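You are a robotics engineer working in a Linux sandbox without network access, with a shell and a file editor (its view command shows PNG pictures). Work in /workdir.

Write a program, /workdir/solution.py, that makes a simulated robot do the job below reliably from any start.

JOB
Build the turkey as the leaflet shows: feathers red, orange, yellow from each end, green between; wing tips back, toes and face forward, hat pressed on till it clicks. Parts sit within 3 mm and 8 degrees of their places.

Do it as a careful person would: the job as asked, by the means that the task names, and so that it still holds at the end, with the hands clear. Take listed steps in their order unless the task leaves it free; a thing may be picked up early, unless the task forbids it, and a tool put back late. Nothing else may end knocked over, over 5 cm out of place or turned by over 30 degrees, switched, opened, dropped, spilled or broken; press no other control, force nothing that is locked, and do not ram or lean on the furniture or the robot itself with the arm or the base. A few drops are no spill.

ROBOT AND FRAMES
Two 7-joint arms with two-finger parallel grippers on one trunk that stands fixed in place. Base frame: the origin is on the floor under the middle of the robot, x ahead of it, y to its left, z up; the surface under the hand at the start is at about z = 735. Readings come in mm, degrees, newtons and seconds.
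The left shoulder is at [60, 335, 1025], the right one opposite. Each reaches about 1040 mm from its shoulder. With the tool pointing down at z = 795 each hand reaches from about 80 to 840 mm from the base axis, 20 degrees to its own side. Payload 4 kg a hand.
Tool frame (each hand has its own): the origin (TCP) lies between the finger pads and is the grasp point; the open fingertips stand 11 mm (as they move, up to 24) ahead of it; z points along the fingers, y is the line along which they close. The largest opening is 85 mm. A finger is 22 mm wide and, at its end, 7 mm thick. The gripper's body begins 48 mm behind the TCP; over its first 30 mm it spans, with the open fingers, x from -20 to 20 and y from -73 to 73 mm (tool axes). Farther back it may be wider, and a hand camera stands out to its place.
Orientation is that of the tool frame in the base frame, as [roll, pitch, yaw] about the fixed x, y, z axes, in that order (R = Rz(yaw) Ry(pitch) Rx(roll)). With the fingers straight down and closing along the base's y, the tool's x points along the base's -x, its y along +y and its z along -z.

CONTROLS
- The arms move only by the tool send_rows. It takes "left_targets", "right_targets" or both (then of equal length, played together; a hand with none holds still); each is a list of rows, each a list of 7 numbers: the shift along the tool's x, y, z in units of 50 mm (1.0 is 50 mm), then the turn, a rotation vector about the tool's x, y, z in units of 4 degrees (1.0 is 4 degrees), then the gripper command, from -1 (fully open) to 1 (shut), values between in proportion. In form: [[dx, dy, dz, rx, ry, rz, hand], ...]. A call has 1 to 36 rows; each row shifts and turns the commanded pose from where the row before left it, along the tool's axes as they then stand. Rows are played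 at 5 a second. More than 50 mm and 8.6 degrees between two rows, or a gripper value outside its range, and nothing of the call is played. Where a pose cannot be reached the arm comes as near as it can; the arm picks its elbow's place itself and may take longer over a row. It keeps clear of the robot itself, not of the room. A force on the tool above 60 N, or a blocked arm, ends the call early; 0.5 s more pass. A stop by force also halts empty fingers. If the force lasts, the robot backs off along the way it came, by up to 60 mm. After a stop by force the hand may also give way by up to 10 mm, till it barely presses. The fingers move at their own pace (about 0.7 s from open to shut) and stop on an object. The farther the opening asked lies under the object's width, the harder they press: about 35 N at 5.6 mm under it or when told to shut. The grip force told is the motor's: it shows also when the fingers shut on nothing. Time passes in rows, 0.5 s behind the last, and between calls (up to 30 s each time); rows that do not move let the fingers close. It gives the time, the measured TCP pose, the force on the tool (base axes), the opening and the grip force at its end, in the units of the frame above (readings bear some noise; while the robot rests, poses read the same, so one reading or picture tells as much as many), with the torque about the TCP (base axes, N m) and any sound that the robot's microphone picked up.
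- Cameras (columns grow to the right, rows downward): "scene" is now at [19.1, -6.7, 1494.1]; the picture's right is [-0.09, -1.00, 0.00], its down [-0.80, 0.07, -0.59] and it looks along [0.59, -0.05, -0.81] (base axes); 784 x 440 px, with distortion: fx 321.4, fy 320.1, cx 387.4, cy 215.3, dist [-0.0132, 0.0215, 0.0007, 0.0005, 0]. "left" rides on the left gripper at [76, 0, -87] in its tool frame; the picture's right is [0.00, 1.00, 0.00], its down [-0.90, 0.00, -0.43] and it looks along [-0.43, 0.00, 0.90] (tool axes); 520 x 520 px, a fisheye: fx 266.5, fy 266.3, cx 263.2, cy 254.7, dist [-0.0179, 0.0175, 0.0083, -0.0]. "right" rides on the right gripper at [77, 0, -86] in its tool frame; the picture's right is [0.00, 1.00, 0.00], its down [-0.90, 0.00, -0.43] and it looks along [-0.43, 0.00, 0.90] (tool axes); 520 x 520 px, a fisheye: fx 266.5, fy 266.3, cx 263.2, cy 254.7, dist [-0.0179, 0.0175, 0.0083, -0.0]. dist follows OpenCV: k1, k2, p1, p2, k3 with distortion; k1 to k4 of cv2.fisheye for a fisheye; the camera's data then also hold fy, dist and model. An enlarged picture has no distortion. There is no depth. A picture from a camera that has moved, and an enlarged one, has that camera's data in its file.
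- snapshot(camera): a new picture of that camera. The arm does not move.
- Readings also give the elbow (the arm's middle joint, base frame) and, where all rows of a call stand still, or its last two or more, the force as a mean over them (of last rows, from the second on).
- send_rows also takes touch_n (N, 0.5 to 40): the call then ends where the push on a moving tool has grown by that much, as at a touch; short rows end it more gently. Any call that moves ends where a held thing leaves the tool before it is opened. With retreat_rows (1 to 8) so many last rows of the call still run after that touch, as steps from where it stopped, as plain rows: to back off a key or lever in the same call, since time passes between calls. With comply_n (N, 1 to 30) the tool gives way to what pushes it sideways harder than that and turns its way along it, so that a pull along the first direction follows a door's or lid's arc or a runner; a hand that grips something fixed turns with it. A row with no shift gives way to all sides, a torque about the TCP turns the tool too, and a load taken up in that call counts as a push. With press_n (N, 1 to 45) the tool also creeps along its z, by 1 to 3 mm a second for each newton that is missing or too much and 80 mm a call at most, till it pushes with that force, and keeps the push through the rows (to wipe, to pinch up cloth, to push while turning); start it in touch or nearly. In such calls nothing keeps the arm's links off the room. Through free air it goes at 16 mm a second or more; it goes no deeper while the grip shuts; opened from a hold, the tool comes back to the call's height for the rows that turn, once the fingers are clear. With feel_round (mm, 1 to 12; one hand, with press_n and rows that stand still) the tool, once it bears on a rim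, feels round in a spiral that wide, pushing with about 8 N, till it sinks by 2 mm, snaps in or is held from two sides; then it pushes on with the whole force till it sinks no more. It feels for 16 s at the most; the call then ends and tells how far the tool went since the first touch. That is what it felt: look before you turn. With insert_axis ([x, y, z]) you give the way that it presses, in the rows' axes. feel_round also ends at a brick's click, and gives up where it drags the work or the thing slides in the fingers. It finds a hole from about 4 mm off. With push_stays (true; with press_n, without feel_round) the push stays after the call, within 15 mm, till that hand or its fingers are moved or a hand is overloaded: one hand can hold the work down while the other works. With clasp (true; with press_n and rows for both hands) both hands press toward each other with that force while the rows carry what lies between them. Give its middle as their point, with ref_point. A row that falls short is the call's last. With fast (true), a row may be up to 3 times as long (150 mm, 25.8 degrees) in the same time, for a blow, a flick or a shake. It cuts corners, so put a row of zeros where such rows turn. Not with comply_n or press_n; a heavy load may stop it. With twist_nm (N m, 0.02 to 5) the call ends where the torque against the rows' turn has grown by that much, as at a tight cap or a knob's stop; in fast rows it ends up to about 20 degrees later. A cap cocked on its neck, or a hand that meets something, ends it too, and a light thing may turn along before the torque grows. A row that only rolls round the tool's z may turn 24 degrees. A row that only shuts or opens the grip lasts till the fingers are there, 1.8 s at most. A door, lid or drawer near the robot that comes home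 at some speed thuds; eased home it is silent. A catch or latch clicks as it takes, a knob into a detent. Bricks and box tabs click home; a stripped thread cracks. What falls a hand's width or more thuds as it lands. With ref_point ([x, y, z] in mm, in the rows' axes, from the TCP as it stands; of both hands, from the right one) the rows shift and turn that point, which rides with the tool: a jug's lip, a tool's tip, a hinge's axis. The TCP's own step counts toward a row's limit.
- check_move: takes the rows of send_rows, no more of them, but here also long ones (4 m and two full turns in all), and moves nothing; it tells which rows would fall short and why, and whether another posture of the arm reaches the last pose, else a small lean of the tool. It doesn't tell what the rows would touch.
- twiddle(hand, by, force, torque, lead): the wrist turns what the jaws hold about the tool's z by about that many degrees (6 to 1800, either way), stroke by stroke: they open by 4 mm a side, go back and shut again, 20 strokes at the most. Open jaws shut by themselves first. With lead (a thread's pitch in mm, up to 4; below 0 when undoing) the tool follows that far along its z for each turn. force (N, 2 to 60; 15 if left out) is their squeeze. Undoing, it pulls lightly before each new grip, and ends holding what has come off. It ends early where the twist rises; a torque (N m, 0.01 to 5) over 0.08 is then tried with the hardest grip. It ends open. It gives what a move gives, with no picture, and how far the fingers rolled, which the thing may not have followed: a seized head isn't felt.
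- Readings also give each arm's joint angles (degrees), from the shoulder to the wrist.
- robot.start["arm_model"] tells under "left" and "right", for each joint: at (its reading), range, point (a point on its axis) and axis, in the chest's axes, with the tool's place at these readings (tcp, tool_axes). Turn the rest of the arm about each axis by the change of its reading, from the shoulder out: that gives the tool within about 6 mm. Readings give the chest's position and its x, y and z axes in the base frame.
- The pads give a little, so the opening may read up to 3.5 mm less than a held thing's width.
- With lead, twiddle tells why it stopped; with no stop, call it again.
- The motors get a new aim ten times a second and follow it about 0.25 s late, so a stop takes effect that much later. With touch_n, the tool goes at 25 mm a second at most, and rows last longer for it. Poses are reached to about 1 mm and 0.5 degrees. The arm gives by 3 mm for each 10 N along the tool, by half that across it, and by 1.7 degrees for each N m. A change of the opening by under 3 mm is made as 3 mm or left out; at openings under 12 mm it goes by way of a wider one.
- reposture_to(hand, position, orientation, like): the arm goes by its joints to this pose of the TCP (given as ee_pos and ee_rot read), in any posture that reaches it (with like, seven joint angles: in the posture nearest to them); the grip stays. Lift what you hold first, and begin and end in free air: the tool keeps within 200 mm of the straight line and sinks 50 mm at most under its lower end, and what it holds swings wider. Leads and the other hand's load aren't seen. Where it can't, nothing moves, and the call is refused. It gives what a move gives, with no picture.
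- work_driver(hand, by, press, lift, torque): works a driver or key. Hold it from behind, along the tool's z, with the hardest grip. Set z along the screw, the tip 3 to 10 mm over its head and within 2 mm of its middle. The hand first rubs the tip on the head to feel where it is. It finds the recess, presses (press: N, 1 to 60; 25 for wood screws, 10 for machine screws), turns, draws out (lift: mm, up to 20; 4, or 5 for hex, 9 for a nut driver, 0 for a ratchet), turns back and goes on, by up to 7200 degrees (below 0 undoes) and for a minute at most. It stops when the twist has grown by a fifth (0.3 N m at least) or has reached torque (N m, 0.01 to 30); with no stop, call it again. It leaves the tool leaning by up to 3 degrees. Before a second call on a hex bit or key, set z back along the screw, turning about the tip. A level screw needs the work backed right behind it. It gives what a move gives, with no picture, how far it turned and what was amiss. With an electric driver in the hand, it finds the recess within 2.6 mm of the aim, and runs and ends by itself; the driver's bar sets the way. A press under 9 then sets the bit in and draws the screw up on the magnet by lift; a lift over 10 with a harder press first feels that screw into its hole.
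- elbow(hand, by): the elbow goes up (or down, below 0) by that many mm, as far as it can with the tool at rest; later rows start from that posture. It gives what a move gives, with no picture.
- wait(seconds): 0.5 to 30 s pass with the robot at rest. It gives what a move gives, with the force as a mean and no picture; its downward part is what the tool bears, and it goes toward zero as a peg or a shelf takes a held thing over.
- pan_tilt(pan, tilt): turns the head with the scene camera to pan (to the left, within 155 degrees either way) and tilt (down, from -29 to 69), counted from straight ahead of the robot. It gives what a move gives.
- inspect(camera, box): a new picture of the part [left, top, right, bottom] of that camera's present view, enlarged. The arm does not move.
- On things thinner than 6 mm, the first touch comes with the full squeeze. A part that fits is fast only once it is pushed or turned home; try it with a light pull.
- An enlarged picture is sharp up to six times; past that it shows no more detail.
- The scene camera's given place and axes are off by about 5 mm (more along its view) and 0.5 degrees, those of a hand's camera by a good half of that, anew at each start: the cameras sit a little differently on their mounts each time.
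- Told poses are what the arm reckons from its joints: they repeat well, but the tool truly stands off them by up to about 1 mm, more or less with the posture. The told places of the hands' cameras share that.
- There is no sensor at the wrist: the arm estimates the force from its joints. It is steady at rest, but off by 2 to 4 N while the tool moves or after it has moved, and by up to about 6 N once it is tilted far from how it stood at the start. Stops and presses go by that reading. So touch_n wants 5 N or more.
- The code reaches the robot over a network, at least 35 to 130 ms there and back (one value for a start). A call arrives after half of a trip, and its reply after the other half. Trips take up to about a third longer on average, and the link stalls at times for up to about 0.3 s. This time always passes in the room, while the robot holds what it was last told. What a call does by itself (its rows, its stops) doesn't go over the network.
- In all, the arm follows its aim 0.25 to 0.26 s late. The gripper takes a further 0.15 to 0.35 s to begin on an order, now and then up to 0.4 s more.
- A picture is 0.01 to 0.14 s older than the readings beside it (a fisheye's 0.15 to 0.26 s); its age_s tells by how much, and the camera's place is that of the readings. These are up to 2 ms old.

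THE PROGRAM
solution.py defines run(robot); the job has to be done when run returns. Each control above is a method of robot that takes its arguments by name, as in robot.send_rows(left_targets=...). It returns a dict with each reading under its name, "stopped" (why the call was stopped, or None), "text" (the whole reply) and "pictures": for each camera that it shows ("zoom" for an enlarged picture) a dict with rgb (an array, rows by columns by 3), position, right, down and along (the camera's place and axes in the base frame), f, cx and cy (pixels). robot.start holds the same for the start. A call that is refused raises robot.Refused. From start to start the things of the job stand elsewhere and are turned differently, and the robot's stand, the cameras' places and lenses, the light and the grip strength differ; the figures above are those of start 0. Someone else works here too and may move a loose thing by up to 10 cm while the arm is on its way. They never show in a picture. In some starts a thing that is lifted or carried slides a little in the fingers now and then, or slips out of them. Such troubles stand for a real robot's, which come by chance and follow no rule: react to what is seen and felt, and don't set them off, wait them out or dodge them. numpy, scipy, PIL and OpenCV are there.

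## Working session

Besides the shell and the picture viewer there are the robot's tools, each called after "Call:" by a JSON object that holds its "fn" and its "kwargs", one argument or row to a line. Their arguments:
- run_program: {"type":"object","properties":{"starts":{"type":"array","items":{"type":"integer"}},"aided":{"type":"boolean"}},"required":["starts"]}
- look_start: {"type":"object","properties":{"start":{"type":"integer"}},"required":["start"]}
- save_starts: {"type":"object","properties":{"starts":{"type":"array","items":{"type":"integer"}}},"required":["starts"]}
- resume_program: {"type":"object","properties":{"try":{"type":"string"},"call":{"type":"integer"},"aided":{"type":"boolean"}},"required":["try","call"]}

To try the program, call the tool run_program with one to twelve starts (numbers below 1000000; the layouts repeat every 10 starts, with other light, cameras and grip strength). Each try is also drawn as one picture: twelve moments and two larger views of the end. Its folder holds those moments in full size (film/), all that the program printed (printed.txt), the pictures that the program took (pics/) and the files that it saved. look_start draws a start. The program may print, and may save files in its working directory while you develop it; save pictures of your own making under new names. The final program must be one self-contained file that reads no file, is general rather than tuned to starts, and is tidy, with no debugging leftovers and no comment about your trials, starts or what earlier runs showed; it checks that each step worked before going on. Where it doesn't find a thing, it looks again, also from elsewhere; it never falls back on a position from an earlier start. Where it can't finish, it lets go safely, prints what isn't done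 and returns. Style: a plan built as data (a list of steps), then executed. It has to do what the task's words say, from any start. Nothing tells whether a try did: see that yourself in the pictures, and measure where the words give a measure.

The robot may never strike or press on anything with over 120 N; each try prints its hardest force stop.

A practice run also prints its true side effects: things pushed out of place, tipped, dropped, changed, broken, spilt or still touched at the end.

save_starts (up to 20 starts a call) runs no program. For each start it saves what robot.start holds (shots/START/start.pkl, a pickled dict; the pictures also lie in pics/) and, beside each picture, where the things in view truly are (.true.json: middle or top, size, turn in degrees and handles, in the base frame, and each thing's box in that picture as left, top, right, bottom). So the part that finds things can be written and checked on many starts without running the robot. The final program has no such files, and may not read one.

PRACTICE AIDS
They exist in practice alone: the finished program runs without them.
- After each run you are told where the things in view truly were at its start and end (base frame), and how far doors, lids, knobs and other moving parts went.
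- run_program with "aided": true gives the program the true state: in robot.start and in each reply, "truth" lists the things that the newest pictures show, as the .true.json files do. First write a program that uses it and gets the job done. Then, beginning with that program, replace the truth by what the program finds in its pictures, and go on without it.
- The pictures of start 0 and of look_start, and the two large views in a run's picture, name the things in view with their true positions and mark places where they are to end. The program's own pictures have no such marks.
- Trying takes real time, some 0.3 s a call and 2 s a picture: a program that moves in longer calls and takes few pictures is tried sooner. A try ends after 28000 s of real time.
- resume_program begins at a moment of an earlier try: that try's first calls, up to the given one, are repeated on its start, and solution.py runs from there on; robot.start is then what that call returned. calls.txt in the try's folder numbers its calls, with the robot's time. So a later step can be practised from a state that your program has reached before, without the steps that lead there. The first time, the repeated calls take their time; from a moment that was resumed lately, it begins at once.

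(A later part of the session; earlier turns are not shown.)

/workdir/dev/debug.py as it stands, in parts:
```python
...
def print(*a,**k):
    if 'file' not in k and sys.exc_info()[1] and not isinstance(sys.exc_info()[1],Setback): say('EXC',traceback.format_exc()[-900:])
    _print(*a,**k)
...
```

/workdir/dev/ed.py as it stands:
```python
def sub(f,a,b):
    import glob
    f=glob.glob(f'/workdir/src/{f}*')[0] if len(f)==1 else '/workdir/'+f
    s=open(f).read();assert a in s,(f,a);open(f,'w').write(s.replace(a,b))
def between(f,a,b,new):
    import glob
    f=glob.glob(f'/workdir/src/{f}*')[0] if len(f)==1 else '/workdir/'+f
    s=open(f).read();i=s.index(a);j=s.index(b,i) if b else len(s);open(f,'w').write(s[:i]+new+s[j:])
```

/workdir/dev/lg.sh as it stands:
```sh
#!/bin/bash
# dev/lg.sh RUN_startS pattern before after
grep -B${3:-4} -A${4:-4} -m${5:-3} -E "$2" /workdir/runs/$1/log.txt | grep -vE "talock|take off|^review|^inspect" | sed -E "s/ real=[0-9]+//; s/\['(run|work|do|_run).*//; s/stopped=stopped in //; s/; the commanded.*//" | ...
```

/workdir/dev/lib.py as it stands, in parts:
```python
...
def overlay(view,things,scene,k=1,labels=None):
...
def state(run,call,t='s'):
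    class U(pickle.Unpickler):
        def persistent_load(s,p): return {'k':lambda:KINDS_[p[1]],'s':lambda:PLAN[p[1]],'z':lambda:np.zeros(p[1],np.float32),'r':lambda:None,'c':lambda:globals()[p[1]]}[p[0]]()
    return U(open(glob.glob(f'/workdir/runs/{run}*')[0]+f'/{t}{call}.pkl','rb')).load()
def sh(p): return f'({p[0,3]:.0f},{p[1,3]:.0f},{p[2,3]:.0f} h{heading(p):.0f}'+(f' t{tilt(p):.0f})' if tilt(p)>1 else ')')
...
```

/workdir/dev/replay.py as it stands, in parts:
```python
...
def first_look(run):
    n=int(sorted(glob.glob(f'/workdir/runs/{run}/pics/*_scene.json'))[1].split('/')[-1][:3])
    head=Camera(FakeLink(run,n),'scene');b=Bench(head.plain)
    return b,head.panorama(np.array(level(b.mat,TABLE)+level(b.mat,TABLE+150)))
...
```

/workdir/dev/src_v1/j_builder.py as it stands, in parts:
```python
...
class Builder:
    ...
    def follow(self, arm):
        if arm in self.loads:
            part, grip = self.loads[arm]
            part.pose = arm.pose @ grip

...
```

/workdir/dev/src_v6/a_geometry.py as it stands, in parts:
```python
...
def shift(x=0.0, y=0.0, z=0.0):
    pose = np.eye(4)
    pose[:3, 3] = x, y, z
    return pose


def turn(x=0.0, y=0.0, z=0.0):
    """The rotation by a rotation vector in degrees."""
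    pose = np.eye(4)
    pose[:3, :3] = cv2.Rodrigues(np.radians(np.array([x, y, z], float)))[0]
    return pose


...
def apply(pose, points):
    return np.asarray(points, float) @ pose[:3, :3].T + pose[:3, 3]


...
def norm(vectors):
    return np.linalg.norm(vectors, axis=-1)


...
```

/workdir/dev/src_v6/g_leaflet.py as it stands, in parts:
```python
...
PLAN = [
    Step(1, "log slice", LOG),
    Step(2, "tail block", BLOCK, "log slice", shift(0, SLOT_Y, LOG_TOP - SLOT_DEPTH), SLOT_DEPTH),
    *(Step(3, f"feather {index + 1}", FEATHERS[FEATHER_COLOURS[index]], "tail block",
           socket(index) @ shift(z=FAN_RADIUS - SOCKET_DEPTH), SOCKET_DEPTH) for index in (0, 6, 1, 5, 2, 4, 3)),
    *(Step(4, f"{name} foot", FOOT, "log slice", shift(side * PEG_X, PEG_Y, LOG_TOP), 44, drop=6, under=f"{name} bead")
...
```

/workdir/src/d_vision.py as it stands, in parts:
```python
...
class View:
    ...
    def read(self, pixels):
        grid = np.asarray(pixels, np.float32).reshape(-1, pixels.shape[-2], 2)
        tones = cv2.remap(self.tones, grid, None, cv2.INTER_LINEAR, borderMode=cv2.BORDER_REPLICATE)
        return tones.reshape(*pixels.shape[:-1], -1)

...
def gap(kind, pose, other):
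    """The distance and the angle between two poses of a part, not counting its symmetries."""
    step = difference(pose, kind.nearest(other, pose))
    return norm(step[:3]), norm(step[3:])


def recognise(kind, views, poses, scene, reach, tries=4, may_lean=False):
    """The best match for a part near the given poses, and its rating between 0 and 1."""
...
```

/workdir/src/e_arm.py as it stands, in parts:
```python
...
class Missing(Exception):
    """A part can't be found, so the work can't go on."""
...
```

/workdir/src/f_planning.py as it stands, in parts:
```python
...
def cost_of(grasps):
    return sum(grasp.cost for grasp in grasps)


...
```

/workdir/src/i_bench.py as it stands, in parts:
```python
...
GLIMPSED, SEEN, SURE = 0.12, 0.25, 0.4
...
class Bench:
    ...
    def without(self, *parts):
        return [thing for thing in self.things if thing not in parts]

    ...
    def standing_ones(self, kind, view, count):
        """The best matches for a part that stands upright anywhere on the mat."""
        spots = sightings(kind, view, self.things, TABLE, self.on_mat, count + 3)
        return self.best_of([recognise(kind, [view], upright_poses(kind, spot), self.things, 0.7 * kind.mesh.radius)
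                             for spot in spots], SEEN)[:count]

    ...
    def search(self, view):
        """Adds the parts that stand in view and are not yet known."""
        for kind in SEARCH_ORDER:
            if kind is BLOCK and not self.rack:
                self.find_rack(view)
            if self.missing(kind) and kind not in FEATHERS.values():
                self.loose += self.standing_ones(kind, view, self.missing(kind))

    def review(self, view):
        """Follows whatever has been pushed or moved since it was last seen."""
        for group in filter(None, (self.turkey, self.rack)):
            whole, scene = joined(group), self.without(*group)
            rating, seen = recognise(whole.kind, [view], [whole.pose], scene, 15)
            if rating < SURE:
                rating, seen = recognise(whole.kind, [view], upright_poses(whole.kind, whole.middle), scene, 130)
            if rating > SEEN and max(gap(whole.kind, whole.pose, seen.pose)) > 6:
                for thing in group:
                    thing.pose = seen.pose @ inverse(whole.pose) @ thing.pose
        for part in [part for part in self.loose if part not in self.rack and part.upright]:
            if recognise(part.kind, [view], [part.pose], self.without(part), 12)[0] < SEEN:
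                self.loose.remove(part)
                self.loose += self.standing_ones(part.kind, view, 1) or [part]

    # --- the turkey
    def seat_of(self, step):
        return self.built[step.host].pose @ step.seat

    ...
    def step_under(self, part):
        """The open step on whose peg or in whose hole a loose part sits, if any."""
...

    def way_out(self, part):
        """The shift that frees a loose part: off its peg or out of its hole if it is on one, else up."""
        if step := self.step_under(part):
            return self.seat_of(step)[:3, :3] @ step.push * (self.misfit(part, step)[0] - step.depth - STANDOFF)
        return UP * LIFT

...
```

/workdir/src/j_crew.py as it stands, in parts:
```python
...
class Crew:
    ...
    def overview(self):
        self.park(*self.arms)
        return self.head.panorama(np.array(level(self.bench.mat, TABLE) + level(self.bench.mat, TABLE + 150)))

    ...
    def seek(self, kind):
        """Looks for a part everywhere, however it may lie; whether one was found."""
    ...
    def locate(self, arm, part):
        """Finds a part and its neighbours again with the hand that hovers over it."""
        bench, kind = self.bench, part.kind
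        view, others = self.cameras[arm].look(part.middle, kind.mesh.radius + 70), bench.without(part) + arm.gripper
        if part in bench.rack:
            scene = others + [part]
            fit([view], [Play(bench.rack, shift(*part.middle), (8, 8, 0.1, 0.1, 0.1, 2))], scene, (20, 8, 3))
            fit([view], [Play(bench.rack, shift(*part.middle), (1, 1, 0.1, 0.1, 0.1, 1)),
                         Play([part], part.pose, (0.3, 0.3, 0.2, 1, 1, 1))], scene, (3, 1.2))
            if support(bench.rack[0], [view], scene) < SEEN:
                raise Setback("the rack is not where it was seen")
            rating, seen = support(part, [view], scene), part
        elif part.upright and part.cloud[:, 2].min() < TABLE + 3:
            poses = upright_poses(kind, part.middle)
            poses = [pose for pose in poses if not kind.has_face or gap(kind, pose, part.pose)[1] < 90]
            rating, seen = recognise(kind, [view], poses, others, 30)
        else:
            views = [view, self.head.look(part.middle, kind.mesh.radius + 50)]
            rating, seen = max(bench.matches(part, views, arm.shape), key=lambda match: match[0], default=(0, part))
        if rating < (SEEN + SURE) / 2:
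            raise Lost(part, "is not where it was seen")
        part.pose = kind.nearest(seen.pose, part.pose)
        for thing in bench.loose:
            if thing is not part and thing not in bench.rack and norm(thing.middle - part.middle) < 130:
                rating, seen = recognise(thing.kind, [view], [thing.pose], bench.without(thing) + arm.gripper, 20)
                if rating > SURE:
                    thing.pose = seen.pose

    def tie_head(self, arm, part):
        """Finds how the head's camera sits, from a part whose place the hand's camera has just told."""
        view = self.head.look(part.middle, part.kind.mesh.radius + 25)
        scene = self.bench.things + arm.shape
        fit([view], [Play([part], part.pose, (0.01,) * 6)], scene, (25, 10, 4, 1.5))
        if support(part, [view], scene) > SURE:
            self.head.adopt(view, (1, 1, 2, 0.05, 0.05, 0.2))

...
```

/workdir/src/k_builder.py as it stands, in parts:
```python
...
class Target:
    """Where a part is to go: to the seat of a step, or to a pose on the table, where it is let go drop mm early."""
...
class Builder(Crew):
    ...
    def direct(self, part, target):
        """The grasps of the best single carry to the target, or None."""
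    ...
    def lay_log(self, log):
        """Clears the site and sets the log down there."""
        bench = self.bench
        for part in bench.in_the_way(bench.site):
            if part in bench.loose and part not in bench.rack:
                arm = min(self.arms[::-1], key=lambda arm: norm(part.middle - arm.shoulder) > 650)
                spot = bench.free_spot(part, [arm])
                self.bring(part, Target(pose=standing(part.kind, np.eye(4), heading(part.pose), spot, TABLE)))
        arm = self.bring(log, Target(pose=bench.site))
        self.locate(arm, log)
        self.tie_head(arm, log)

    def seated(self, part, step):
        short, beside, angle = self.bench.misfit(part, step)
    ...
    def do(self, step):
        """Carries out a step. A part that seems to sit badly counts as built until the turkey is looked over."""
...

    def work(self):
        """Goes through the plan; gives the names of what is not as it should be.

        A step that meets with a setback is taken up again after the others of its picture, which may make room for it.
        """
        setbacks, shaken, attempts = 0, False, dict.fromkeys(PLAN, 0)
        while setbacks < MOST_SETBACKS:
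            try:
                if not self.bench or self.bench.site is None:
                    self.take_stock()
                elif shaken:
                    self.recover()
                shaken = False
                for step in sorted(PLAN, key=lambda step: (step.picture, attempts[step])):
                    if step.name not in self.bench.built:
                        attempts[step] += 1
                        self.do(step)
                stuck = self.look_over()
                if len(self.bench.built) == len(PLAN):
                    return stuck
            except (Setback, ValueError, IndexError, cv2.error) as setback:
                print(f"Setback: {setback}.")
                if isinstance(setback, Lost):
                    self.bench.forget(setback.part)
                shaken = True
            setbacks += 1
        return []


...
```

```bash
cd /workdir && ls runs/038_start33/s*.pkl | head -5; cat > /tmp/t.py <<'E'
exec(open('/workdir/dev/lib.py').read())
B=state('038_start33',63)
B=B[0] if isinstance(B,tuple) else B
for s in PLAN:
    if 'feather' in s.name:
        print(s.name,[(sh(p.pose),(lambda g: g and (g[0].arm.side[0],round(float(cost_of(g)),1)))(B.direct(p,Target(s)))) for p in B.bench.loose if p.kind is s.kind])
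E
python /tmp/t.py; cat dev/t_lay.py; sed -n 1,215p src/f_planning.py
```

```text
runs/038_start33/s121.pkl
runs/038_start33/s14.pkl
runs/038_start33/s142.pkl
runs/038_start33/s163.pkl
runs/038_start33/s183.pkl
feather 1 [('(631,289,740 h-74)', None), ('(583,252,740 h-74)', None)]
feather 7 [('(631,289,740 h-74)', ('l', 2.4)), ('(583,252,740 h-74)', ('l', 2.5))]
feather 2 [('(643,246,740 h-74)', ('l', 2.5)), ('(571,295,740 h-74)', ('l', 1.7))]
feather 6 [('(643,246,740 h-74)', ('l', 1.2)), ('(571,295,740 h-74)', ('l', 1.3))]
feather 3 [('(619,331,740 h-74)', ('l', 0.8)), ('(595,210,740 h-74)', ('l', 0.9))]
feather 5 [('(619,331,740 h-74)', ('l', 0.5)), ('(595,210,740 h-74)', ('l', 0.6))]
feather 4 [('(655,204,740 h-74)', ('l', 0.4))]
# plans every step in every layout, from the found start poses
exec(open('/workdir/dev/lib.py').read())
KINDS={k.name:k for k in [LOG,BLOCK,FOOT,BEAD,BODY,WING,COLLAR,HEAD,HAT,RACK,LEAFLET,*FEATHERS.values()]}
class R: pass
r=R();r.start=pickle.load(open('/workdir/shots/0/start.pkl','rb'))
B=Builder(r)
for n in eval(sys.argv[1]):
    b=B.bench=Bench.__new__(Bench);b.mat=pickle.load(open(f'dev/mat{n}.pkl','rb'))
    lay=pickle.load(open(f'dev/lay{n}.pkl','rb'))
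    b.rack=[];b.loose=[];b.built={};b.clicked=set();b.leaflet=None
    for k,p in lay:
        t=Thing(KINDS[k],p)
        if k=='leaflet': b.leaflet=t
        elif k=='rack':
            cols=list(np.random.default_rng(n).permutation(FEATHER_COLOURS))
            fe=[Thing(FEATHERS[c],p@shift(x,y,RACK_FLOOR)) for c,(x,y) in zip(cols,RACK_SLOTS)];b.rack=[t]+fe;b.loose+=fe
        else:
            b.loose.append(t)
            if 'feather' in k: b.rack.append(t)
    b.choose_site();out=[];t0=time.time()
    def bring(part,T):
        o=''
        for k in range(5):
            try: leg,g=B.next_leg(part,T)
            except Setback: o+='FAIL';break
            o+=f"{''.join(x.arm.side[0] for x in g[::2])}{cost_of(g):.0f}"+('' if leg is T else f'>')
            rr=routes(B,part,leg,g);o+=rr if len(sys.argv)>2 or 'BL' in rr or 's' in rr else ''
            if part in b.rack: b.rack.remove(part)
            part.pose=B.goal_of(leg)[0]
            if leg is T: break
        else: o+='LOOP'
        return o
    for part in b.in_the_way(b.site):
        arm = min(B.arms[::-1], key=lambda arm: norm(part.middle - arm.shoulder) > 650)
        out.append('clear '+part.kind.name[:4]+':'+bring(part,Target(pose=standing(part.kind, np.eye(4), heading(part.pose), b.free_spot(part, [arm]), TABLE))))
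    for st in PLAN:
        aim=(b.seat_of(st) if st.host else b.site)[:3,3]
        part=min((t for t in b.loose if t.kind is st.kind),key=lambda t:norm(t.middle-aim))
        out.append(st.name[:2]+st.name[-2:]+':'+bring(part,Target(st) if st.host else Target(pose=b.site)))
        part.pose=b.seat_of(st) if st.host else b.site
        b.loose.remove(part);b.built[st.name]=part
    print(n,b.site[:2,3],' '.join(out),f'{time.time()-t0:.0f}s',flush=True)

T=np.array(TIMES,float);print('empty',T[T[:,0]==0,1:].mean(0),T[T[:,0]==0,1:].max(0),'load',T[T[:,0]==1,1:].mean(0),T[T[:,0]==1,1:].max(0))
# ----------------------------------------------------------------------------- choosing grips and routes

TABLE, HOVER, LIFT, STANDOFF, FIRST_LOOK = 735.0, 75.0, 30.0, 14.0, 31.0
WIDE_BERTH, STOP_TOLL, STRIDE = 29.0, 3.0, np.array([1, 1, 1, 2, 2, 2])
PICK_GAPE, RELEASE_GAPE = 14.0, 6.0
LEAST_ROOM = np.array([0.9] * 4 + [1.5] * 8 + [3.0] * 4 + [0.8] + [1.5] * 3)


def room(points, pose, boxes, heed=30.0):
    """The distance from each box, placed at the pose, to the nearest of the points, up to heed."""
    back = inverse(pose).astype(np.float32)
    local, low, high = back[:3, :3] @ points.T + back[:3, 3:], *boxes.transpose(1, 2, 0).astype(np.float32)
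    near = local[:, None, ((local > low.min(1)[:, None] - heed) & (local < high.max(1)[:, None] + heed)).all(0)]
    outside = np.maximum(np.maximum(low[..., None] - near, near - high[..., None]), 0)
    return np.sqrt((outside * outside).sum(0).min(1, initial=heed ** 2))


def height(poses, boxes):
    """How far the lowest corner of each box is above the table."""
    return np.minimum(poses[..., None, 2, :3] * boxes[:, 0], poses[..., None, 2, :3] * boxes[:, 1]).sum(-1) \
        + poses[..., None, 2, 3] - TABLE


def clouds(things):
    return np.concatenate([thing.cloud for thing in things] + [np.zeros((0, 3))]).astype(np.float32)


@dataclass
class Holds:
    """Ways to hold a part: the tool's pose in the part's frame, the jaws' width, and a cost."""
    tools: np.ndarray
    widths: np.ndarray
    costs: np.ndarray


@functools.cache
def holds_of(kind, with_spares=False):
    found = []
    for pinch in kind.pinches + [replace(spare, cost=spare.cost + 1.5) for spare in kind.spares if with_spares]:
        ahead = X if pinch.axis[2] else -Z
        jaws = shift(*pinch.centre)
        jaws[:3, :3] = np.c_[np.cross(pinch.axis, ahead), pinch.axis, ahead]
        for angle, flip, offset, (rank, bite) in itertools.product(pinch.angles, (0, 180), pinch.offsets,
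                                                                   enumerate(pinch.bites)):
            tool = jaws @ turn(y=angle) @ turn(z=flip) @ shift(offset, 0, bite - fingertip(pinch.width))
            if room(kind.cloud, tool, gripper_boxes(pinch.width + 1), 1).min() > 0.2:
                found.append((tool, pinch.width, pinch.cost + 0.6 * rank + 0.3 * abs(offset)))
    return Holds(*(np.array(column) for column in zip(*found)))


class Place:
    """Where a part lies or is to lie, among other things.

    The part comes and goes by the shift way_out; the jaws come and go along their own axis, by gape wider than it.
    """

    def __init__(self, kind, pose, way_out, gape, things):
        self.kind, self.pose, self.way_out, self.gape = kind, pose, way_out, gape
        self.around = clouds(thing for thing in things
                             if norm(thing.middle - pose[:3, 3]) < 300 + thing.kind.mesh.radius)
        self.all, self.things = np.r_[self.around, clouds([Thing(kind, pose)])], things

    def slack(self, arm, tools):
        return np.min([arm.slack(poses) for poses in (tools, shift(*self.way_out) @ tools, tools @ shift(z=-HOVER))], 0)

    def spare(self, arm, tool, width, opening, least):
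        """The room round each box of the gripper, as a multiple of what it needs; stops at one under least."""
        if arm.wrist(tool)[2] < TABLE + 260 and arm.forearm_room(tool, clouds(self.things)) < 8 * least:
            return 0 * LEAST_ROOM
        stations = [(self.all, tool @ shift(z=-back), opening) for back in (0, 10, 22, 36, 54, HOVER)]
        stations += [(self.around, shift(*self.way_out * share) @ tool, width) for share in (0, 0.1, 0.2, 0.4, 0.7, 1)]
        spare = np.full(len(LEAST_ROOM), np.inf)
        for points, pose, jaws in stations:
            spare = np.minimum(spare, room(points, pose, gripper_boxes(jaws), 16) / LEAST_ROOM)
            if spare.min() < least:
                break
        return spare

    def admits(self, arm, tool, width, opening, least):
        return (self.slack(arm, tool) > -4 and (height(tool, gripper_boxes(width)) > least * LEAST_ROOM).all()
                and self.spare(arm, tool, width, opening, least).min() >= least)


@dataclass
class Grasp:
    """A pose of an arm's tool where the part, at grip in its frame, is between jaws that shut from opening to width."""
    arm: Arm
    tool: np.ndarray
    grip: np.ndarray
    width: float
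    opening: float
    cost: float


class Berth:
    """The tool poses with which an arm can take a part from a place, or put it there, and what each costs.

    The hand's camera is best on the side toward front.
    With rocks, the jaws may come askew by these angles and straighten the part as they shut.
    Whether a pose clears the things around is only worked out once that pose is wanted.
    """

    def __init__(self, arm, place, holds, front=UP, rocks=(0,)):
        self.arm, self.place, self.holds, self.rocks = arm, place, holds, rocks
        rockings = np.array([shift(z=12) @ turn(rock) @ shift(z=-12) for rock in rocks])
        tools = place.pose @ np.array(place.kind.twins)[:, None] @ holds.tools[:, None, None] @ rockings
        self.tools = tools.reshape(len(tools), -1, 4, 4)
        self.costs = np.full(self.tools.shape[:2], np.inf)
        self.checked = np.zeros(self.costs.shape, bool)
        leans = np.degrees(np.arccos(np.clip(-self.tools[..., 2, 2], -1, 1)))
        for width in set(holds.widths):
            index = np.nonzero((leans < 65) & (holds.widths == width)[:, None])
            tools = self.tools[index]
            slack = place.slack(arm, tools)
            fits = (slack > 0) & (height(tools, gripper_boxes(width)) > 1.4 * LEAST_ROOM).all(1)
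            costs = (leans[index] / 35) ** 2 + 2 * np.exp(-slack.clip(0) / 8) + 4 * (-tools[:, :3, 0] @ front).clip(0)
            self.costs[index] = np.where(fits, costs + abs(np.array(rocks))[index[1] % len(rocks)] / 2, np.inf)

    def opening(self, hold, option):
        askew = abs(self.rocks[option % len(self.rocks)])
        return min(self.holds.widths[hold] + self.place.gape + 0.8 * askew, FULL_WIDTH)

    def settled(self, hold):
        """Whether the cheapest pose of this hold has been checked; if not, it is checked now."""
        option = self.costs[hold].argmin()
        if self.checked[hold, option]:
            return True
        tool, width = self.tools[hold, option], self.holds.widths[hold]
        spare = self.place.spare(self.arm, tool, width, self.opening(hold, option), 1)
        self.checked[hold, option] = True
        self.costs[hold, option] += np.inf if spare.min() < 1 else (np.maximum(1 - spare / 4, 0) ** 2).sum()
        return False

    def grasp(self, hold):
        holds, option = self.holds, self.costs[hold].argmin()
        return Grasp(self.arm, self.tools[hold, option], inverse(holds.tools[hold]), holds.widths[hold],
                     self.opening(hold, option), holds.costs[hold] / 2 + self.costs[hold, option])


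def cheapest_holds(berths, limit):
    """The holds that suit all the berths at a cost under the limit, cheapest first, and no two alike."""
    holds = berths[0].holds
    totals = holds.costs + sum(berth.costs.min(1) for berth in berths)
    while totals.min() < limit:
        hold = totals.argmin()
        if all(berth.settled(hold) for berth in berths):
            yield hold
            unlike = abs(holds.tools - holds.tools[hold])
            totals[(unlike[:, :3, 3].max(1) < 9) & (unlike[:, :3, :3].max((1, 2)) < 0.2)] = np.inf
        else:
            totals[hold] = holds.costs[hold] + sum(berth.costs[hold].min() for berth in berths)


def best_hold(*berths, limit=16):
    return next(cheapest_holds(berths, limit), None)


def best_carry(source, target, limit):
    """The two grasps of the cheapest carry from one berth to another, or None."""
    hold = best_hold(target, source, limit=limit)
    return None if hold is None else [source.grasp(hold), target.grasp(hold)]


def cost_of(grasps):
    return sum(grasp.cost for grasp in grasps)


def hands_clear(give, take, relative, least):
    """Whether the taker can come in, and the giver go, with the taker's tool at that pose to the giver's."""
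    for (still, moving), pose in (((give, take), relative), ((take, give), inverse(relative))):
        points = clouds(Thing(kind, np.eye(4)) for kind in gripper_kinds(still.width))
        boxes = gripper_boxes(min(moving.width + PICK_GAPE, FULL_WIDTH))
        if any(room(points, pose @ shift(z=-back), boxes, 6).min() < least for back in (0, 15, 35, HOVER)):
            return False
    return True


def meeting(give, take, relative, spot, things):
    """Poses for both tools, as low over the spot as may be, with each arm on its own side; or None."""
    frame, points = shift(*relative[:3, 3] / 2), clouds(things)
    up, across = -unit(Z + relative[:3, 2]), unit(Z - relative[:3, 2])
    frame[:3, :3] = np.c_[across, np.cross(up, across), up]
    turns = np.array([turn(z=yaw - 90 * give.arm.outward) @ turn(x, y)
                      for yaw in range(-60, 61, 15) for x in range(-45, 46, 15) for y in (-20, 0, 20)])
    for level in range(850, 1010, 30):
        givers = shift(*spot, level) @ turns @ inverse(frame)
        pairs = (give, givers), (take, givers @ relative)
        slack = np.min([grasp.arm.slack(tools @ shift(z=-back)) for grasp, tools in pairs for back in (0, HOVER)], 0)
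        slack = np.minimum(slack, 100 * np.min([-tools[:, 2, 2] - 0.3 for _, tools in pairs], 0))
        for best in np.argsort(-slack)[:6]:
            hands = [(tools[best], gripper_boxes(FULL_WIDTH)) for _, tools in pairs]
            if slack[best] > 6 and all(min(room(points, *hand).min(), height(*hand).min()) > 28 for hand in hands):
                return [replace(grasp, tool=tools[best], cost=0.0) for grasp, tools in pairs]
    return None


def best_handover(source, target, spot, things):
    """The four grasps that take a part from one arm's berth to the other's by way of a meeting in the air, or None."""
    gives, takes = ([berth.grasp(hold) for hold in itertools.islice(cheapest_holds([berth], 9), count)]
                    for berth, count in ((source, 40), (target, 10)))
    for give, take in sorted(itertools.product(gives, takes), key=cost_of):
        for twin in source.place.kind.twins[::math.ceil(len(source.place.kind.twins) / 8)]:
            relative = give.grip @ twin @ inverse(take.grip)
            if -0.6 < relative[2, 2] < 0.4 and hands_clear(give, take, relative, 5):
                if in_the_air := meeting(give, take, relative, spot, things):
                    return [give, *in_the_air, take]
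    return None


def within_reach(arm, pose):
    """The pose, drawn in toward the shoulder if the arm is too short for it."""
    for _ in range(40):
        if arm.posture(pose).reach < 712:
            break
        pose = shift(*5 * unit((arm.shoulder - pose[:3, 3])[:2])) @ pose
```

```bash
cd /workdir && dev/lg.sh 038_start32 "bead is not" 3 9 1; dev/lg.sh 038_start33 "squarely" 0 8 1; grep -h -B3 "body slipped" runs/038*/log.txt | cut -c1-170; grep -n "" runs/033_start32/calls.txt | awk '$2>640 && $2<800' | awk '{printf "%s %s %s; ", $1,$2,substr($4,1,4)}' | sed -E 's/[0-9]+://g'
```

```text
  misfit [0.9 0.3 0.5]
== left bead call 342 t=728
 leg bead (944,-129,735 h12) -> (625,0,735 h-0) r c=5.8 w=22.1 (933,-133,762 az-160 ln40) (626,-11,762 az-82 ln40) cpu=2 call 342
SETBACK the bead is not where it was seen call 344 t=739 
  locate v69 bead (944,-129,735 h12) moved [0. 0. 0.] 0deg s=0.00 r=0.00 the bead is not where it was seen
RECOVER call 344 t=739
 guesses v 72 bead [] call 365 t=780
 guesses v 73 bead [] call 367 t=788
 guesses v 74 bead [] call 369 t=791
 guesses v 75 bead [] call 371 t=794
SETBACK the jaws did not shut squarely on the red feather call 346 t=757 
RECOVER call 346 t=757
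== feather 1 call 363 t=796
 leg red feather (478,-306,738 h-149 t90) -> feather 1 rl c=4.0 w=12.0 (474,-299,761 az-59 ln0) (394,-187,854 az64 ln11) cpu=4 call 363
  locate v67 red feather (411,-238,741 h-146 t84) moved [-66.6  68.5   7.9] 32deg s=0.75 r=0.00 
 leg red feather (411,-238,741 h-146 t84) -> (450,148,738 h0 t90) r c=11.7 w=12.0 (420,-232,764 az124 ln18) (450,145,766 az-90 ln5) cpu=8 call 366
  locate v84 body (614,-146,735 h-110) moved [ 1.1 -0.6 -0. ] 0deg s=0.82 r=0.75 
  take off=[ 0.5 -0.2 -0.4  0.2  0.3  0.3] w=12.0 F=[-0.7 -0.6 -0.1]
    call 410 send_rows stopped=stopped in row 7 (right hand): the held thing left the tool; the commanded pose is now the measured one 
SETBACK the body slipped out of the fingers call 411 t=894 real=680 ['do', 'build_in', 'bring', 'pick', 'move', 'play', 'check_hold']
--
  locate v92 body (739,-368,735 h-148) moved [  2.1 -13.4  -0. ] 0deg s=0.82 r=0.74 
  take off=[ 0.6  0.3 -0.2  0.1  0.3 -0. ] w=12.1 F=[1.  1.1 2.6]
    call 491 send_rows stopped=stopped in row 5 (right hand): the held thing left the tool; the commanded pose is now the measured one 
SETBACK the body slipped out of the fingers call 492 t=1115 real=836 ['do', 'build_in', 'bring', 'travel', 'travel', 'move', 'play', 'check_hold']
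299 642.5 send; 300 643.3 repo; 301 644.5 repo; 302 644.5 insp; 303 644.6 insp; 304 644.6 insp; 305 644.7 insp; 306 652.5 send; 307 652.5 insp; 308 659.5 send; 309 666.3 send; 310 666.3 insp; 311 672.3 send; 312 673.7 send; 313 673.7 insp; 314 674.8 insp; 315 674.8 insp; 316 674.9 insp; 317 675.0 insp; 318 679.8 send; 319 679.9 insp; 320 683.9 send; 321 684.0 insp; 322 689.5 send; 323 689.6 insp; 324 693.1 send; 325 693.2 insp; 326 699.5 send; 327 705.6 send; 328 705.7 insp; 329 708.6 send; 330 708.6 insp; 331 711.5 send; 332 711.5 insp; 333 714.5 send; 334 714.6 insp; 335 722.3 send; 336 722.3 insp; 337 727.1 send; 338 727.1 insp; 339 730.9 send; 340 730.9 insp; 341 738.6 send; 342 738.7 insp; 343 740.2 send; 344 744.6 send; 345 746.2 send; 346 748.4 send; 347 758.9 send; 348 763.9 send; 349 763.9 insp; 350 764.0 insp; 351 766.4 send; 352 766.5 insp; 353 766.5 insp; 354 769.2 send; 355 773.9 send; 356 775.1 send; 357 777.2 send; 358 777.3 insp; 359 777.3 insp; 360 788.9 send; 361 791.1 send; 362 791.1 insp; 363 792.5 send; 364 797.0 send; 365 798.6 send; 
```

```bash
cd /workdir && grep -nE "bead" runs/038_start32/log.txt | cut -c1-260 | head -20; grep -iE "^tie|head fix|tie " runs/038_start3*/log.txt | cut -c1-200; python dev/see.py 038_start32 "69" 1 0.6
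```

```text
85:review v 37 [('bead', '(918,-136,735 h-1)')]
141:== right bead call 322 t=680 real=519
142: leg bead (918,-136,735 h-1) -> right bead r c=7.1 w=22.1 (909,-137,763 az-173 ln35) (439,-17,794 az93 ln35) cpu=0 call 322
143:  locate v65 bead (917,-130,735 h-4) moved [-1.   6.4 -0. ] 3deg s=0.80 r=0.68 
150:== left bead call 342 t=728 real=561
151: leg bead (944,-129,735 h12) -> (625,0,735 h-0) r c=5.8 w=22.1 (933,-133,762 az-160 ln40) (626,-11,762 az-82 ln40) cpu=2 call 342
152:SETBACK the bead is not where it was seen call 344 t=739 real=568 ['work', 'do', 'build_in', 'bring', 'pick', 'locate']
153:  locate v69 bead (944,-129,735 h12) moved [0. 0. 0.] 0deg s=0.00 r=0.00 the bead is not where it was seen
157:    talock:0.65/0.4 feer 1:0.71/0.3 feer 7:0.72/0.2 feer 2:0.70/0.5 feer 6:0.69/0.6 feer 3:0.72/0.6 feer 5:0.70/0.6 feer 4:0.77/0.4 rifoot:0.63/0.5 lefoot:0.67/0.8 ribead:0.60/0.5
158: guesses v 72 bead [] call 365 t=780 real=592
159: guesses v 73 bead [] call 367 t=788 real=596
160: guesses v 74 bead [] call 369 t=791 real=598
161: guesses v 75 bead [] call 371 t=794 real=601
162: guesses v 76 bead [] call 373 t=797 real=602
163: guesses v 77 bead [] call 377 t=809 real=609
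164: guesses v 78 bead ['(536,-148,735 h15)'] call 381 t=820 real=614
165: examine v 79 bead (536,-148,735 h15) -> (535,-147,735 h14) 0.61 call 385 t=828 real=621
166:== left bead call 385 t=828 real=621
167: leg bead (535,-147,735 h14) -> left bead r c=1.2 w=22.1 (538,-147,763 az-174 ln0) (424,-58,796 az17 ln0) cpu=1 call 385
168:  locate v80 bead (535,-147,735 h14) moved [-0.2  0.  -0.3] 0deg s=0.71 r=0.56 
```

View /workdir/dev/m.png

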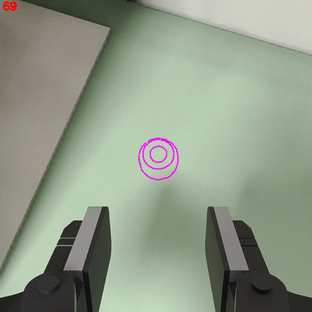

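```bash
cd /workdir && PYTHONPATH=dev python - <<'E'
from ed import *
sub('i','''    def review(self, view):
        """Follows whatever has been pushed or moved since it was last seen."""
''','''    def follow(self, thing, view, hand, reach, least=SURE):
        """Corrects the place of a thing that shows well enough within reach of it; gives its rating."""
        rating, seen = recognise(thing.kind, [view], [thing.pose], self.without(thing) + hand, reach)
        if rating > least:
            thing.pose = seen.pose
        return rating

    def review(self, view):
        """Follows whatever is not where it was last seen."""
        self.follow(self.leaflet, view, [], 35, GLIMPSED)
''')
sub('i','''        for part in [part for part in self.loose if part not in self.rack and part.upright]:
            if recognise(part.kind, [view], [part.pose], self.without(part), 12)[0] < SEEN:
                self.loose.remove(part)
                self.loose += self.standing_ones(part.kind, view, 1) or [part]
''','''        upright = [part for part in self.loose if part not in self.rack and part.upright]
        for part in [part for part in upright if self.follow(part, view, [], 35) < SEEN]:
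            self.loose.remove(part)
            self.loose += self.standing_ones(part.kind, view, 1) or [part]
''')
sub('j','''                rating, seen = recognise(thing.kind, [view], [thing.pose], bench.without(thing) + arm.gripper, 20)
                if rating > SURE:
                    thing.pose = seen.pose
''','''                bench.follow(thing, view, arm.gripper, 20)
''')
sub('k','''        """Clears the site and sets the log down there."""''','''        """Clears the site and sets the log down there; with the head's camera tied to it, looks at the rest again."""''')
sub('k','''        self.tie_head(arm, log)
''','''        self.tie_head(arm, log)
        bench.review(self.overview())
''')
sub('k','''        bench = self.bench
        if not any(thing.kind is step.kind for thing in bench.loose) and not self.seek(step.kind):
            raise Missing(f"the {step.name} is nowhere to be seen")
        aim = (bench.seat_of(step) if step.host else bench.site)[:3, 3]
        part = min((thing for thing in bench.loose if thing.kind is step.kind),
                   key=lambda thing: (bench.step_under(thing) is not step, not thing.upright, norm(thing.middle - aim)))
''','''        bench = self.bench
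        if not bench.part_for(step) and not self.seek(step.kind):
            raise Missing(f"the {step.name} is nowhere to be seen")
        part = bench.part_for(step)
''')
sub('i','''    def way_out(self, part):''','''    def part_for(self, step):
        """The handiest of the loose parts that would do for a step, if any."""
        aim = (self.seat_of(step) if step.host else self.site)[:3, 3]
        return min((part for part in self.loose if part.kind is step.kind), default=None,
                   key=lambda part: (self.step_under(part) is not step, not part.upright, norm(part.middle - aim)))

    def way_out(self, part):''')
sub('k','''    def work(self):
        """Goes through the plan; gives the names of what is not as it should be.

        A step that meets with a setback is taken up again after the others of its picture, which may make room for it.
        """
''','''    def next_step(self, attempts):
        """The next open step of the plan.

        A step that has met with a setback, or needs more than one carry, waits for the others of its picture,
        which may make room for it.
        """
        ranks = {step: (step.picture, attempts[step]) for step in PLAN if step.name not in self.bench.built}
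        steps = [step for step, rank in ranks.items() if rank == min(ranks.values())]
        for step in steps[:-1]:
            if (part := self.bench.part_for(step)) and self.direct(part, Target(step)):
                return step
        return steps[-1]

    def work(self):
        """Goes through the plan; gives the names of what is not as it should be."""
''')
sub('k','''                for step in sorted(PLAN, key=lambda step: (step.picture, attempts[step])):
                    if step.name not in self.bench.built:
                        attempts[step] += 1
                        self.do(step)
''','''                while len(self.bench.built) < len(PLAN):
                    step = self.next_step(attempts)
                    attempts[step] += 1
                    self.do(step)
''')
sub('dev/t_lay.py','''    for st in PLAN:
''','''    while len(b.built)<len(PLAN):
        st=B.next_step(dict.fromkeys(PLAN,0))
''')
E
cat src/g_leaflet.py; cat > /tmp/t.py <<'E'
exec(open('/workdir/dev/replay.py').read())
rng=np.random.default_rng(0)
for d in sorted(glob.glob('runs/*_start*')):
    if not glob.glob(d+'/pics/*_scene.json') or '030' in d or '038' in d: continue
    b,v=first_look(d[5:])
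    if d.endswith('22'): pickle.dump(b.mat,open('dev/mat2.pkl','wb'))
    b.search(v);old=[(t,t.pose) for t in b.things];a=rng.uniform(0,360)
    for t in b.things: t.pose=shift(*apply(turn(z=a),27*X))@t.pose
    t0=time.time();b.review(v)
    print(d,[(t.kind.name,round(gap(t.kind,t.pose,p)[0]),t in b.things) for t,p in old if gap(t.kind,t.pose,p)[0]>2],f'{time.time()-t0:.1f}s')
E
python /tmp/t.py
```

```text
# ----------------------------------------------------------------------------- the leaflet, as data


@dataclass(eq=False)
class Step:
    """A part goes to its seat on the host, the last depth mm of the way along the direction push.

    It is let go drop mm early and then settles by the nudge sag; it can be pushed on round the mouth of its hole.
    Once the part named under is on, it can't be taken off again. Steps of one picture of the leaflet go in any order.
    """
    picture: int
    name: str
    kind: Kind
    host: str = None
    seat: np.ndarray = None
    depth: float = 0.0
    push: tuple = (0, 0, -1)
    drop: float = 0.0
    sag: tuple = (0,) * 6
    mouth: tuple = None
    under: str = None
    clicks: bool = False

    def play(self, along, about):
        """The spread of a part on its peg or in its hole: so many mm along it and degrees about it, and little else."""
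        return np.r_[np.maximum(along * np.abs(self.push), 0.6), np.maximum(about * np.abs(self.push), 1.5)]


SIDES = (("right", -1), ("left", 1))
PLAN = [
    Step(1, "log slice", LOG),
    Step(2, "tail block", BLOCK, "log slice", shift(0, SLOT_Y, LOG_TOP - SLOT_DEPTH), SLOT_DEPTH),
    *(Step(3, f"feather {index + 1}", FEATHERS[FEATHER_COLOURS[index]], "tail block",
           socket(index) @ shift(z=FAN_RADIUS - SOCKET_DEPTH), SOCKET_DEPTH) for index in (0, 6, 1, 5, 2, 4, 3)),
    *(Step(4, f"{name} foot", FOOT, "log slice", shift(side * PEG_X, PEG_Y, LOG_TOP), 44, drop=6, under=f"{name} bead")
      for name, side in SIDES),
    *(Step(5, f"{name} bead", BEAD, "log slice", shift(side * PEG_X, PEG_Y, LOG_TOP + 10), 34, under="body")
      for name, side in SIDES),
    Step(6, "body", BODY, "log slice", shift(0, PEG_Y, LOG_TOP + 28), 16),
    *(Step(7, f"{name} wing", WING, "body", shift(side * 35, 0, 12), 15, (-side, 0, 0),
           sag=(0, -1.9, 0, -6, 0, 0), mouth=(6 * side, 0, 18)) for name, side in SIDES),
    Step(8, "collar", COLLAR, "body", shift(z=56), 22, under="head"),
    Step(9, "head", HEAD, "body", shift(z=64), 14),
    Step(10, "hat", HAT, "head", shift(z=51), 9, clicks=True),
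]


runs/029_start20 [('leaflet', 3, True), ('log slice', 2, True)] 0.4s
runs/029_start22 [('leaflet', 5, True)] 0.6s
runs/029_start23 [] 0.4s
runs/029_start24 [('leaflet', 4, True)] 0.3s
runs/031_start26 [('leaflet', 3, True)] 0.4s
runs/031_start29 [] 0.3s
runs/031_start30 [] 0.4s
runs/031_start31 [('leaflet', 5, True)] 0.4s
runs/033_start32 [('leaflet', 34, True)] 0.4s
runs/033_start33 [('log slice', 2, True)] 0.4s
runs/033_start34 [('leaflet', 5, True)] 0.4s
runs/033_start35 [] 0.4s
```

```bash
cd /workdir && cat > /tmp/t.py <<'E'
exec(open('/workdir/dev/replay.py').read())
b,v=first_look('033_start32');b.search(v);p=b.leaflet.pose;print(sh(p))
for a in range(0,360,60):
    b.leaflet.pose=shift(*apply(turn(z=a),27*X))@p;r=b.follow(b.leaflet,v,[],35,0);print(round(r,2),sh(b.leaflet.pose))
cv2.imwrite('dev/m.png',overlay(v,[b.leaflet],b.things)[:450,200:1100,::-1])
E
python /tmp/t.py; export OMP_NUM_THREADS=1; (python dev/t_lay.py "[0,1,2,3,4]" > /tmp/l0.txt 2>&1 &  python dev/t_lay.py "[5,6,7,8,9]" > /tmp/l1.txt 2>&1; wait); cat /tmp/l0.txt /tmp/l1.txt
```

```text
(857,145,735 h-89)
0.26 (852,144,736 h-87 t1)
0.26 (852,143,736 h-87 t2)
0.25 (823,147,734 h-94 t2)
0.25 (823,147,734 h-94 t2)
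0.26 (852,143,736 h-87 t2)
0.26 (851,144,736 h-88 t2)
0 [390.  30.] clear body:r0 loce:r0 tack:l1 fe 1:r3 fe 7:l2 fe 2:l1 fe 6:l1 fe 3:l1 fe 5:l1 fe 4:l0 riot:r0 leot:r1 riad:r1 lead:r4>r1 body:r1 ring:r3 leng:r3 coar:r0 head:r5 haat:r1 52s
1 [430. -90.] clear bead:r0 clear wing:r0 loce:l0 tack:l8 fe 7:l2 fe 2:r3 fe 1:l11 fe 6:l1 fe 3:l1 fe 5:l1 fe 4:l1 riot:r0 leot:r1 riad:r0 lead:r1 body:r1 ring:r3 leng:r1>l3 coar:l0 head:r2 haat:r1 55s
2 [430. -50.] clear foot:r1 clear coll:r0 loce:l1 tack:l1 fe 1:r6 fe 7:l2 fe 2:l2 fe 6:l1 fe 3:l1 fe 5:l1 fe 4:l0 riot:r1 leot:r1 riad:r0 lead:r5>l1 body:r1 ring:r3 leng:r5 coar:r0 head:r12>r0 haat:r2 52s
3 [410. -50.] clear wing:r0 loce:l0 tack:l1 fe 1:r7 fe 7:l3 fe 2:l2 fe 6:l1 fe 3:l1 fe 5:l1 fe 4:l0 riot:r1 leot:r7 riad:r0 lead:r6 body:r2 ring:r3 leng:r3 coar:r0 head:r0 haat:r1 50s
4 [ 450. -110.] clear wing:r0 loce:r0 tack:l2 fe 1:r3 fe 7:r3 fe 2:r2 fe 6:l2 fe 3:r1 fe 5:l1 fe 4:l1 riot:r1 leot:r1 riad:r0 lead:r1 body:r1 ring:l4 leng:r3 coar:l0 head:r1 haat:r2 43s
empty [0.47 1.73] [1.79 4.  ] load [0.86 3.88] [1.66 7.  ]
5 [470.  50.] clear body:l0 loce:r1 tack:l5 fe 1:r3 fe 7:l4 fe 2:r2 fe 6:l1 fe 3:l1 fe 5:l1 fe 4:l2 riot:r1 leot:r2 riad:r3 lead:r2 body:l1 ring:r3 leng:r5>r3 coar:r1 head:r0 haat:r1 51s
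6 [ 410. -110.] clear body:l1 clear bead:r0 clear coll:r0 loce:l0 tack:l1 fe 1:l5 fe 7:l2 fe 2:l2 fe 6:l1 fe 3:l1 fe 5:l1 fe 4:l1 riot:r1 leot:r1 riad:r1 lead:r1 body:l1 ring:r3 leng:l3 coar:r0 head:r10 haat:r1 44s
7 [ 450. -110.] clear head:r0 clear bead:l0 loce:r1 tack:l8 fe 1:r4 fe 7:l2 fe 2:r2 fe 6:l1 fe 3:l2 fe 5:l1 fe 4:l1 riot:r0 leot:r2 riad:r0 lead:r2 body:r1 ring:r3 leng:r4>l3 coar:r4 head:r1 haat:r1 46s
8 [ 510. -110.] clear body:r0 clear bead:r0 clear coll:r0 loce:r1 tack:l9 fe 1:r3 fe 7:l3 fe 2:r3 fe 6:l2 fe 3:r2 fe 5:l1 fe 4:l2 riot:r0 leot:r7>r1 riad:r0 lead:r4>l1 body:r1 leng:r3 ring:l10>r3 coar:r0 head:r0 haat:r1 52s
9 [390. -30.] clear body:r0 loce:l0 tack:l1 fe 1:l6 fe 7:l2 fe 2:l2 fe 6:l1 fe 3:l1 fe 5:l1 fe 4:l0 riot:l6 leot:r1 riad:r0 lead:r2 body:l1 ring:r3 leng:r3 coar:r2 head:r0 haat:l1 45s
empty [0.46 1.65] [1.88 4.  ] load [0.78 3.74] [1.76 7.  ]
```

View /workdir/dev/m.png

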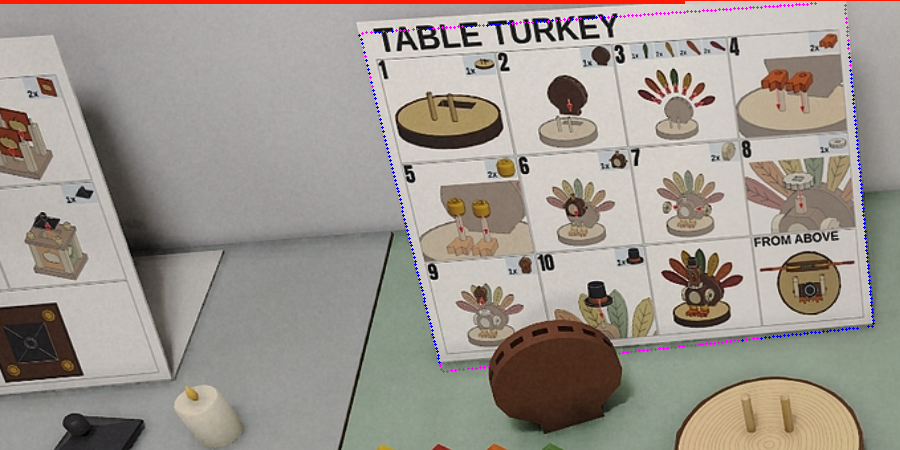

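```bash
cd /workdir && cat src/*.py > solution.py; grep -n '.\{121,\}' solution.py; python -c "import solution"; rm -rf dev/src_v6; cp -r src dev/src_v6
```

```text
(no output)
```

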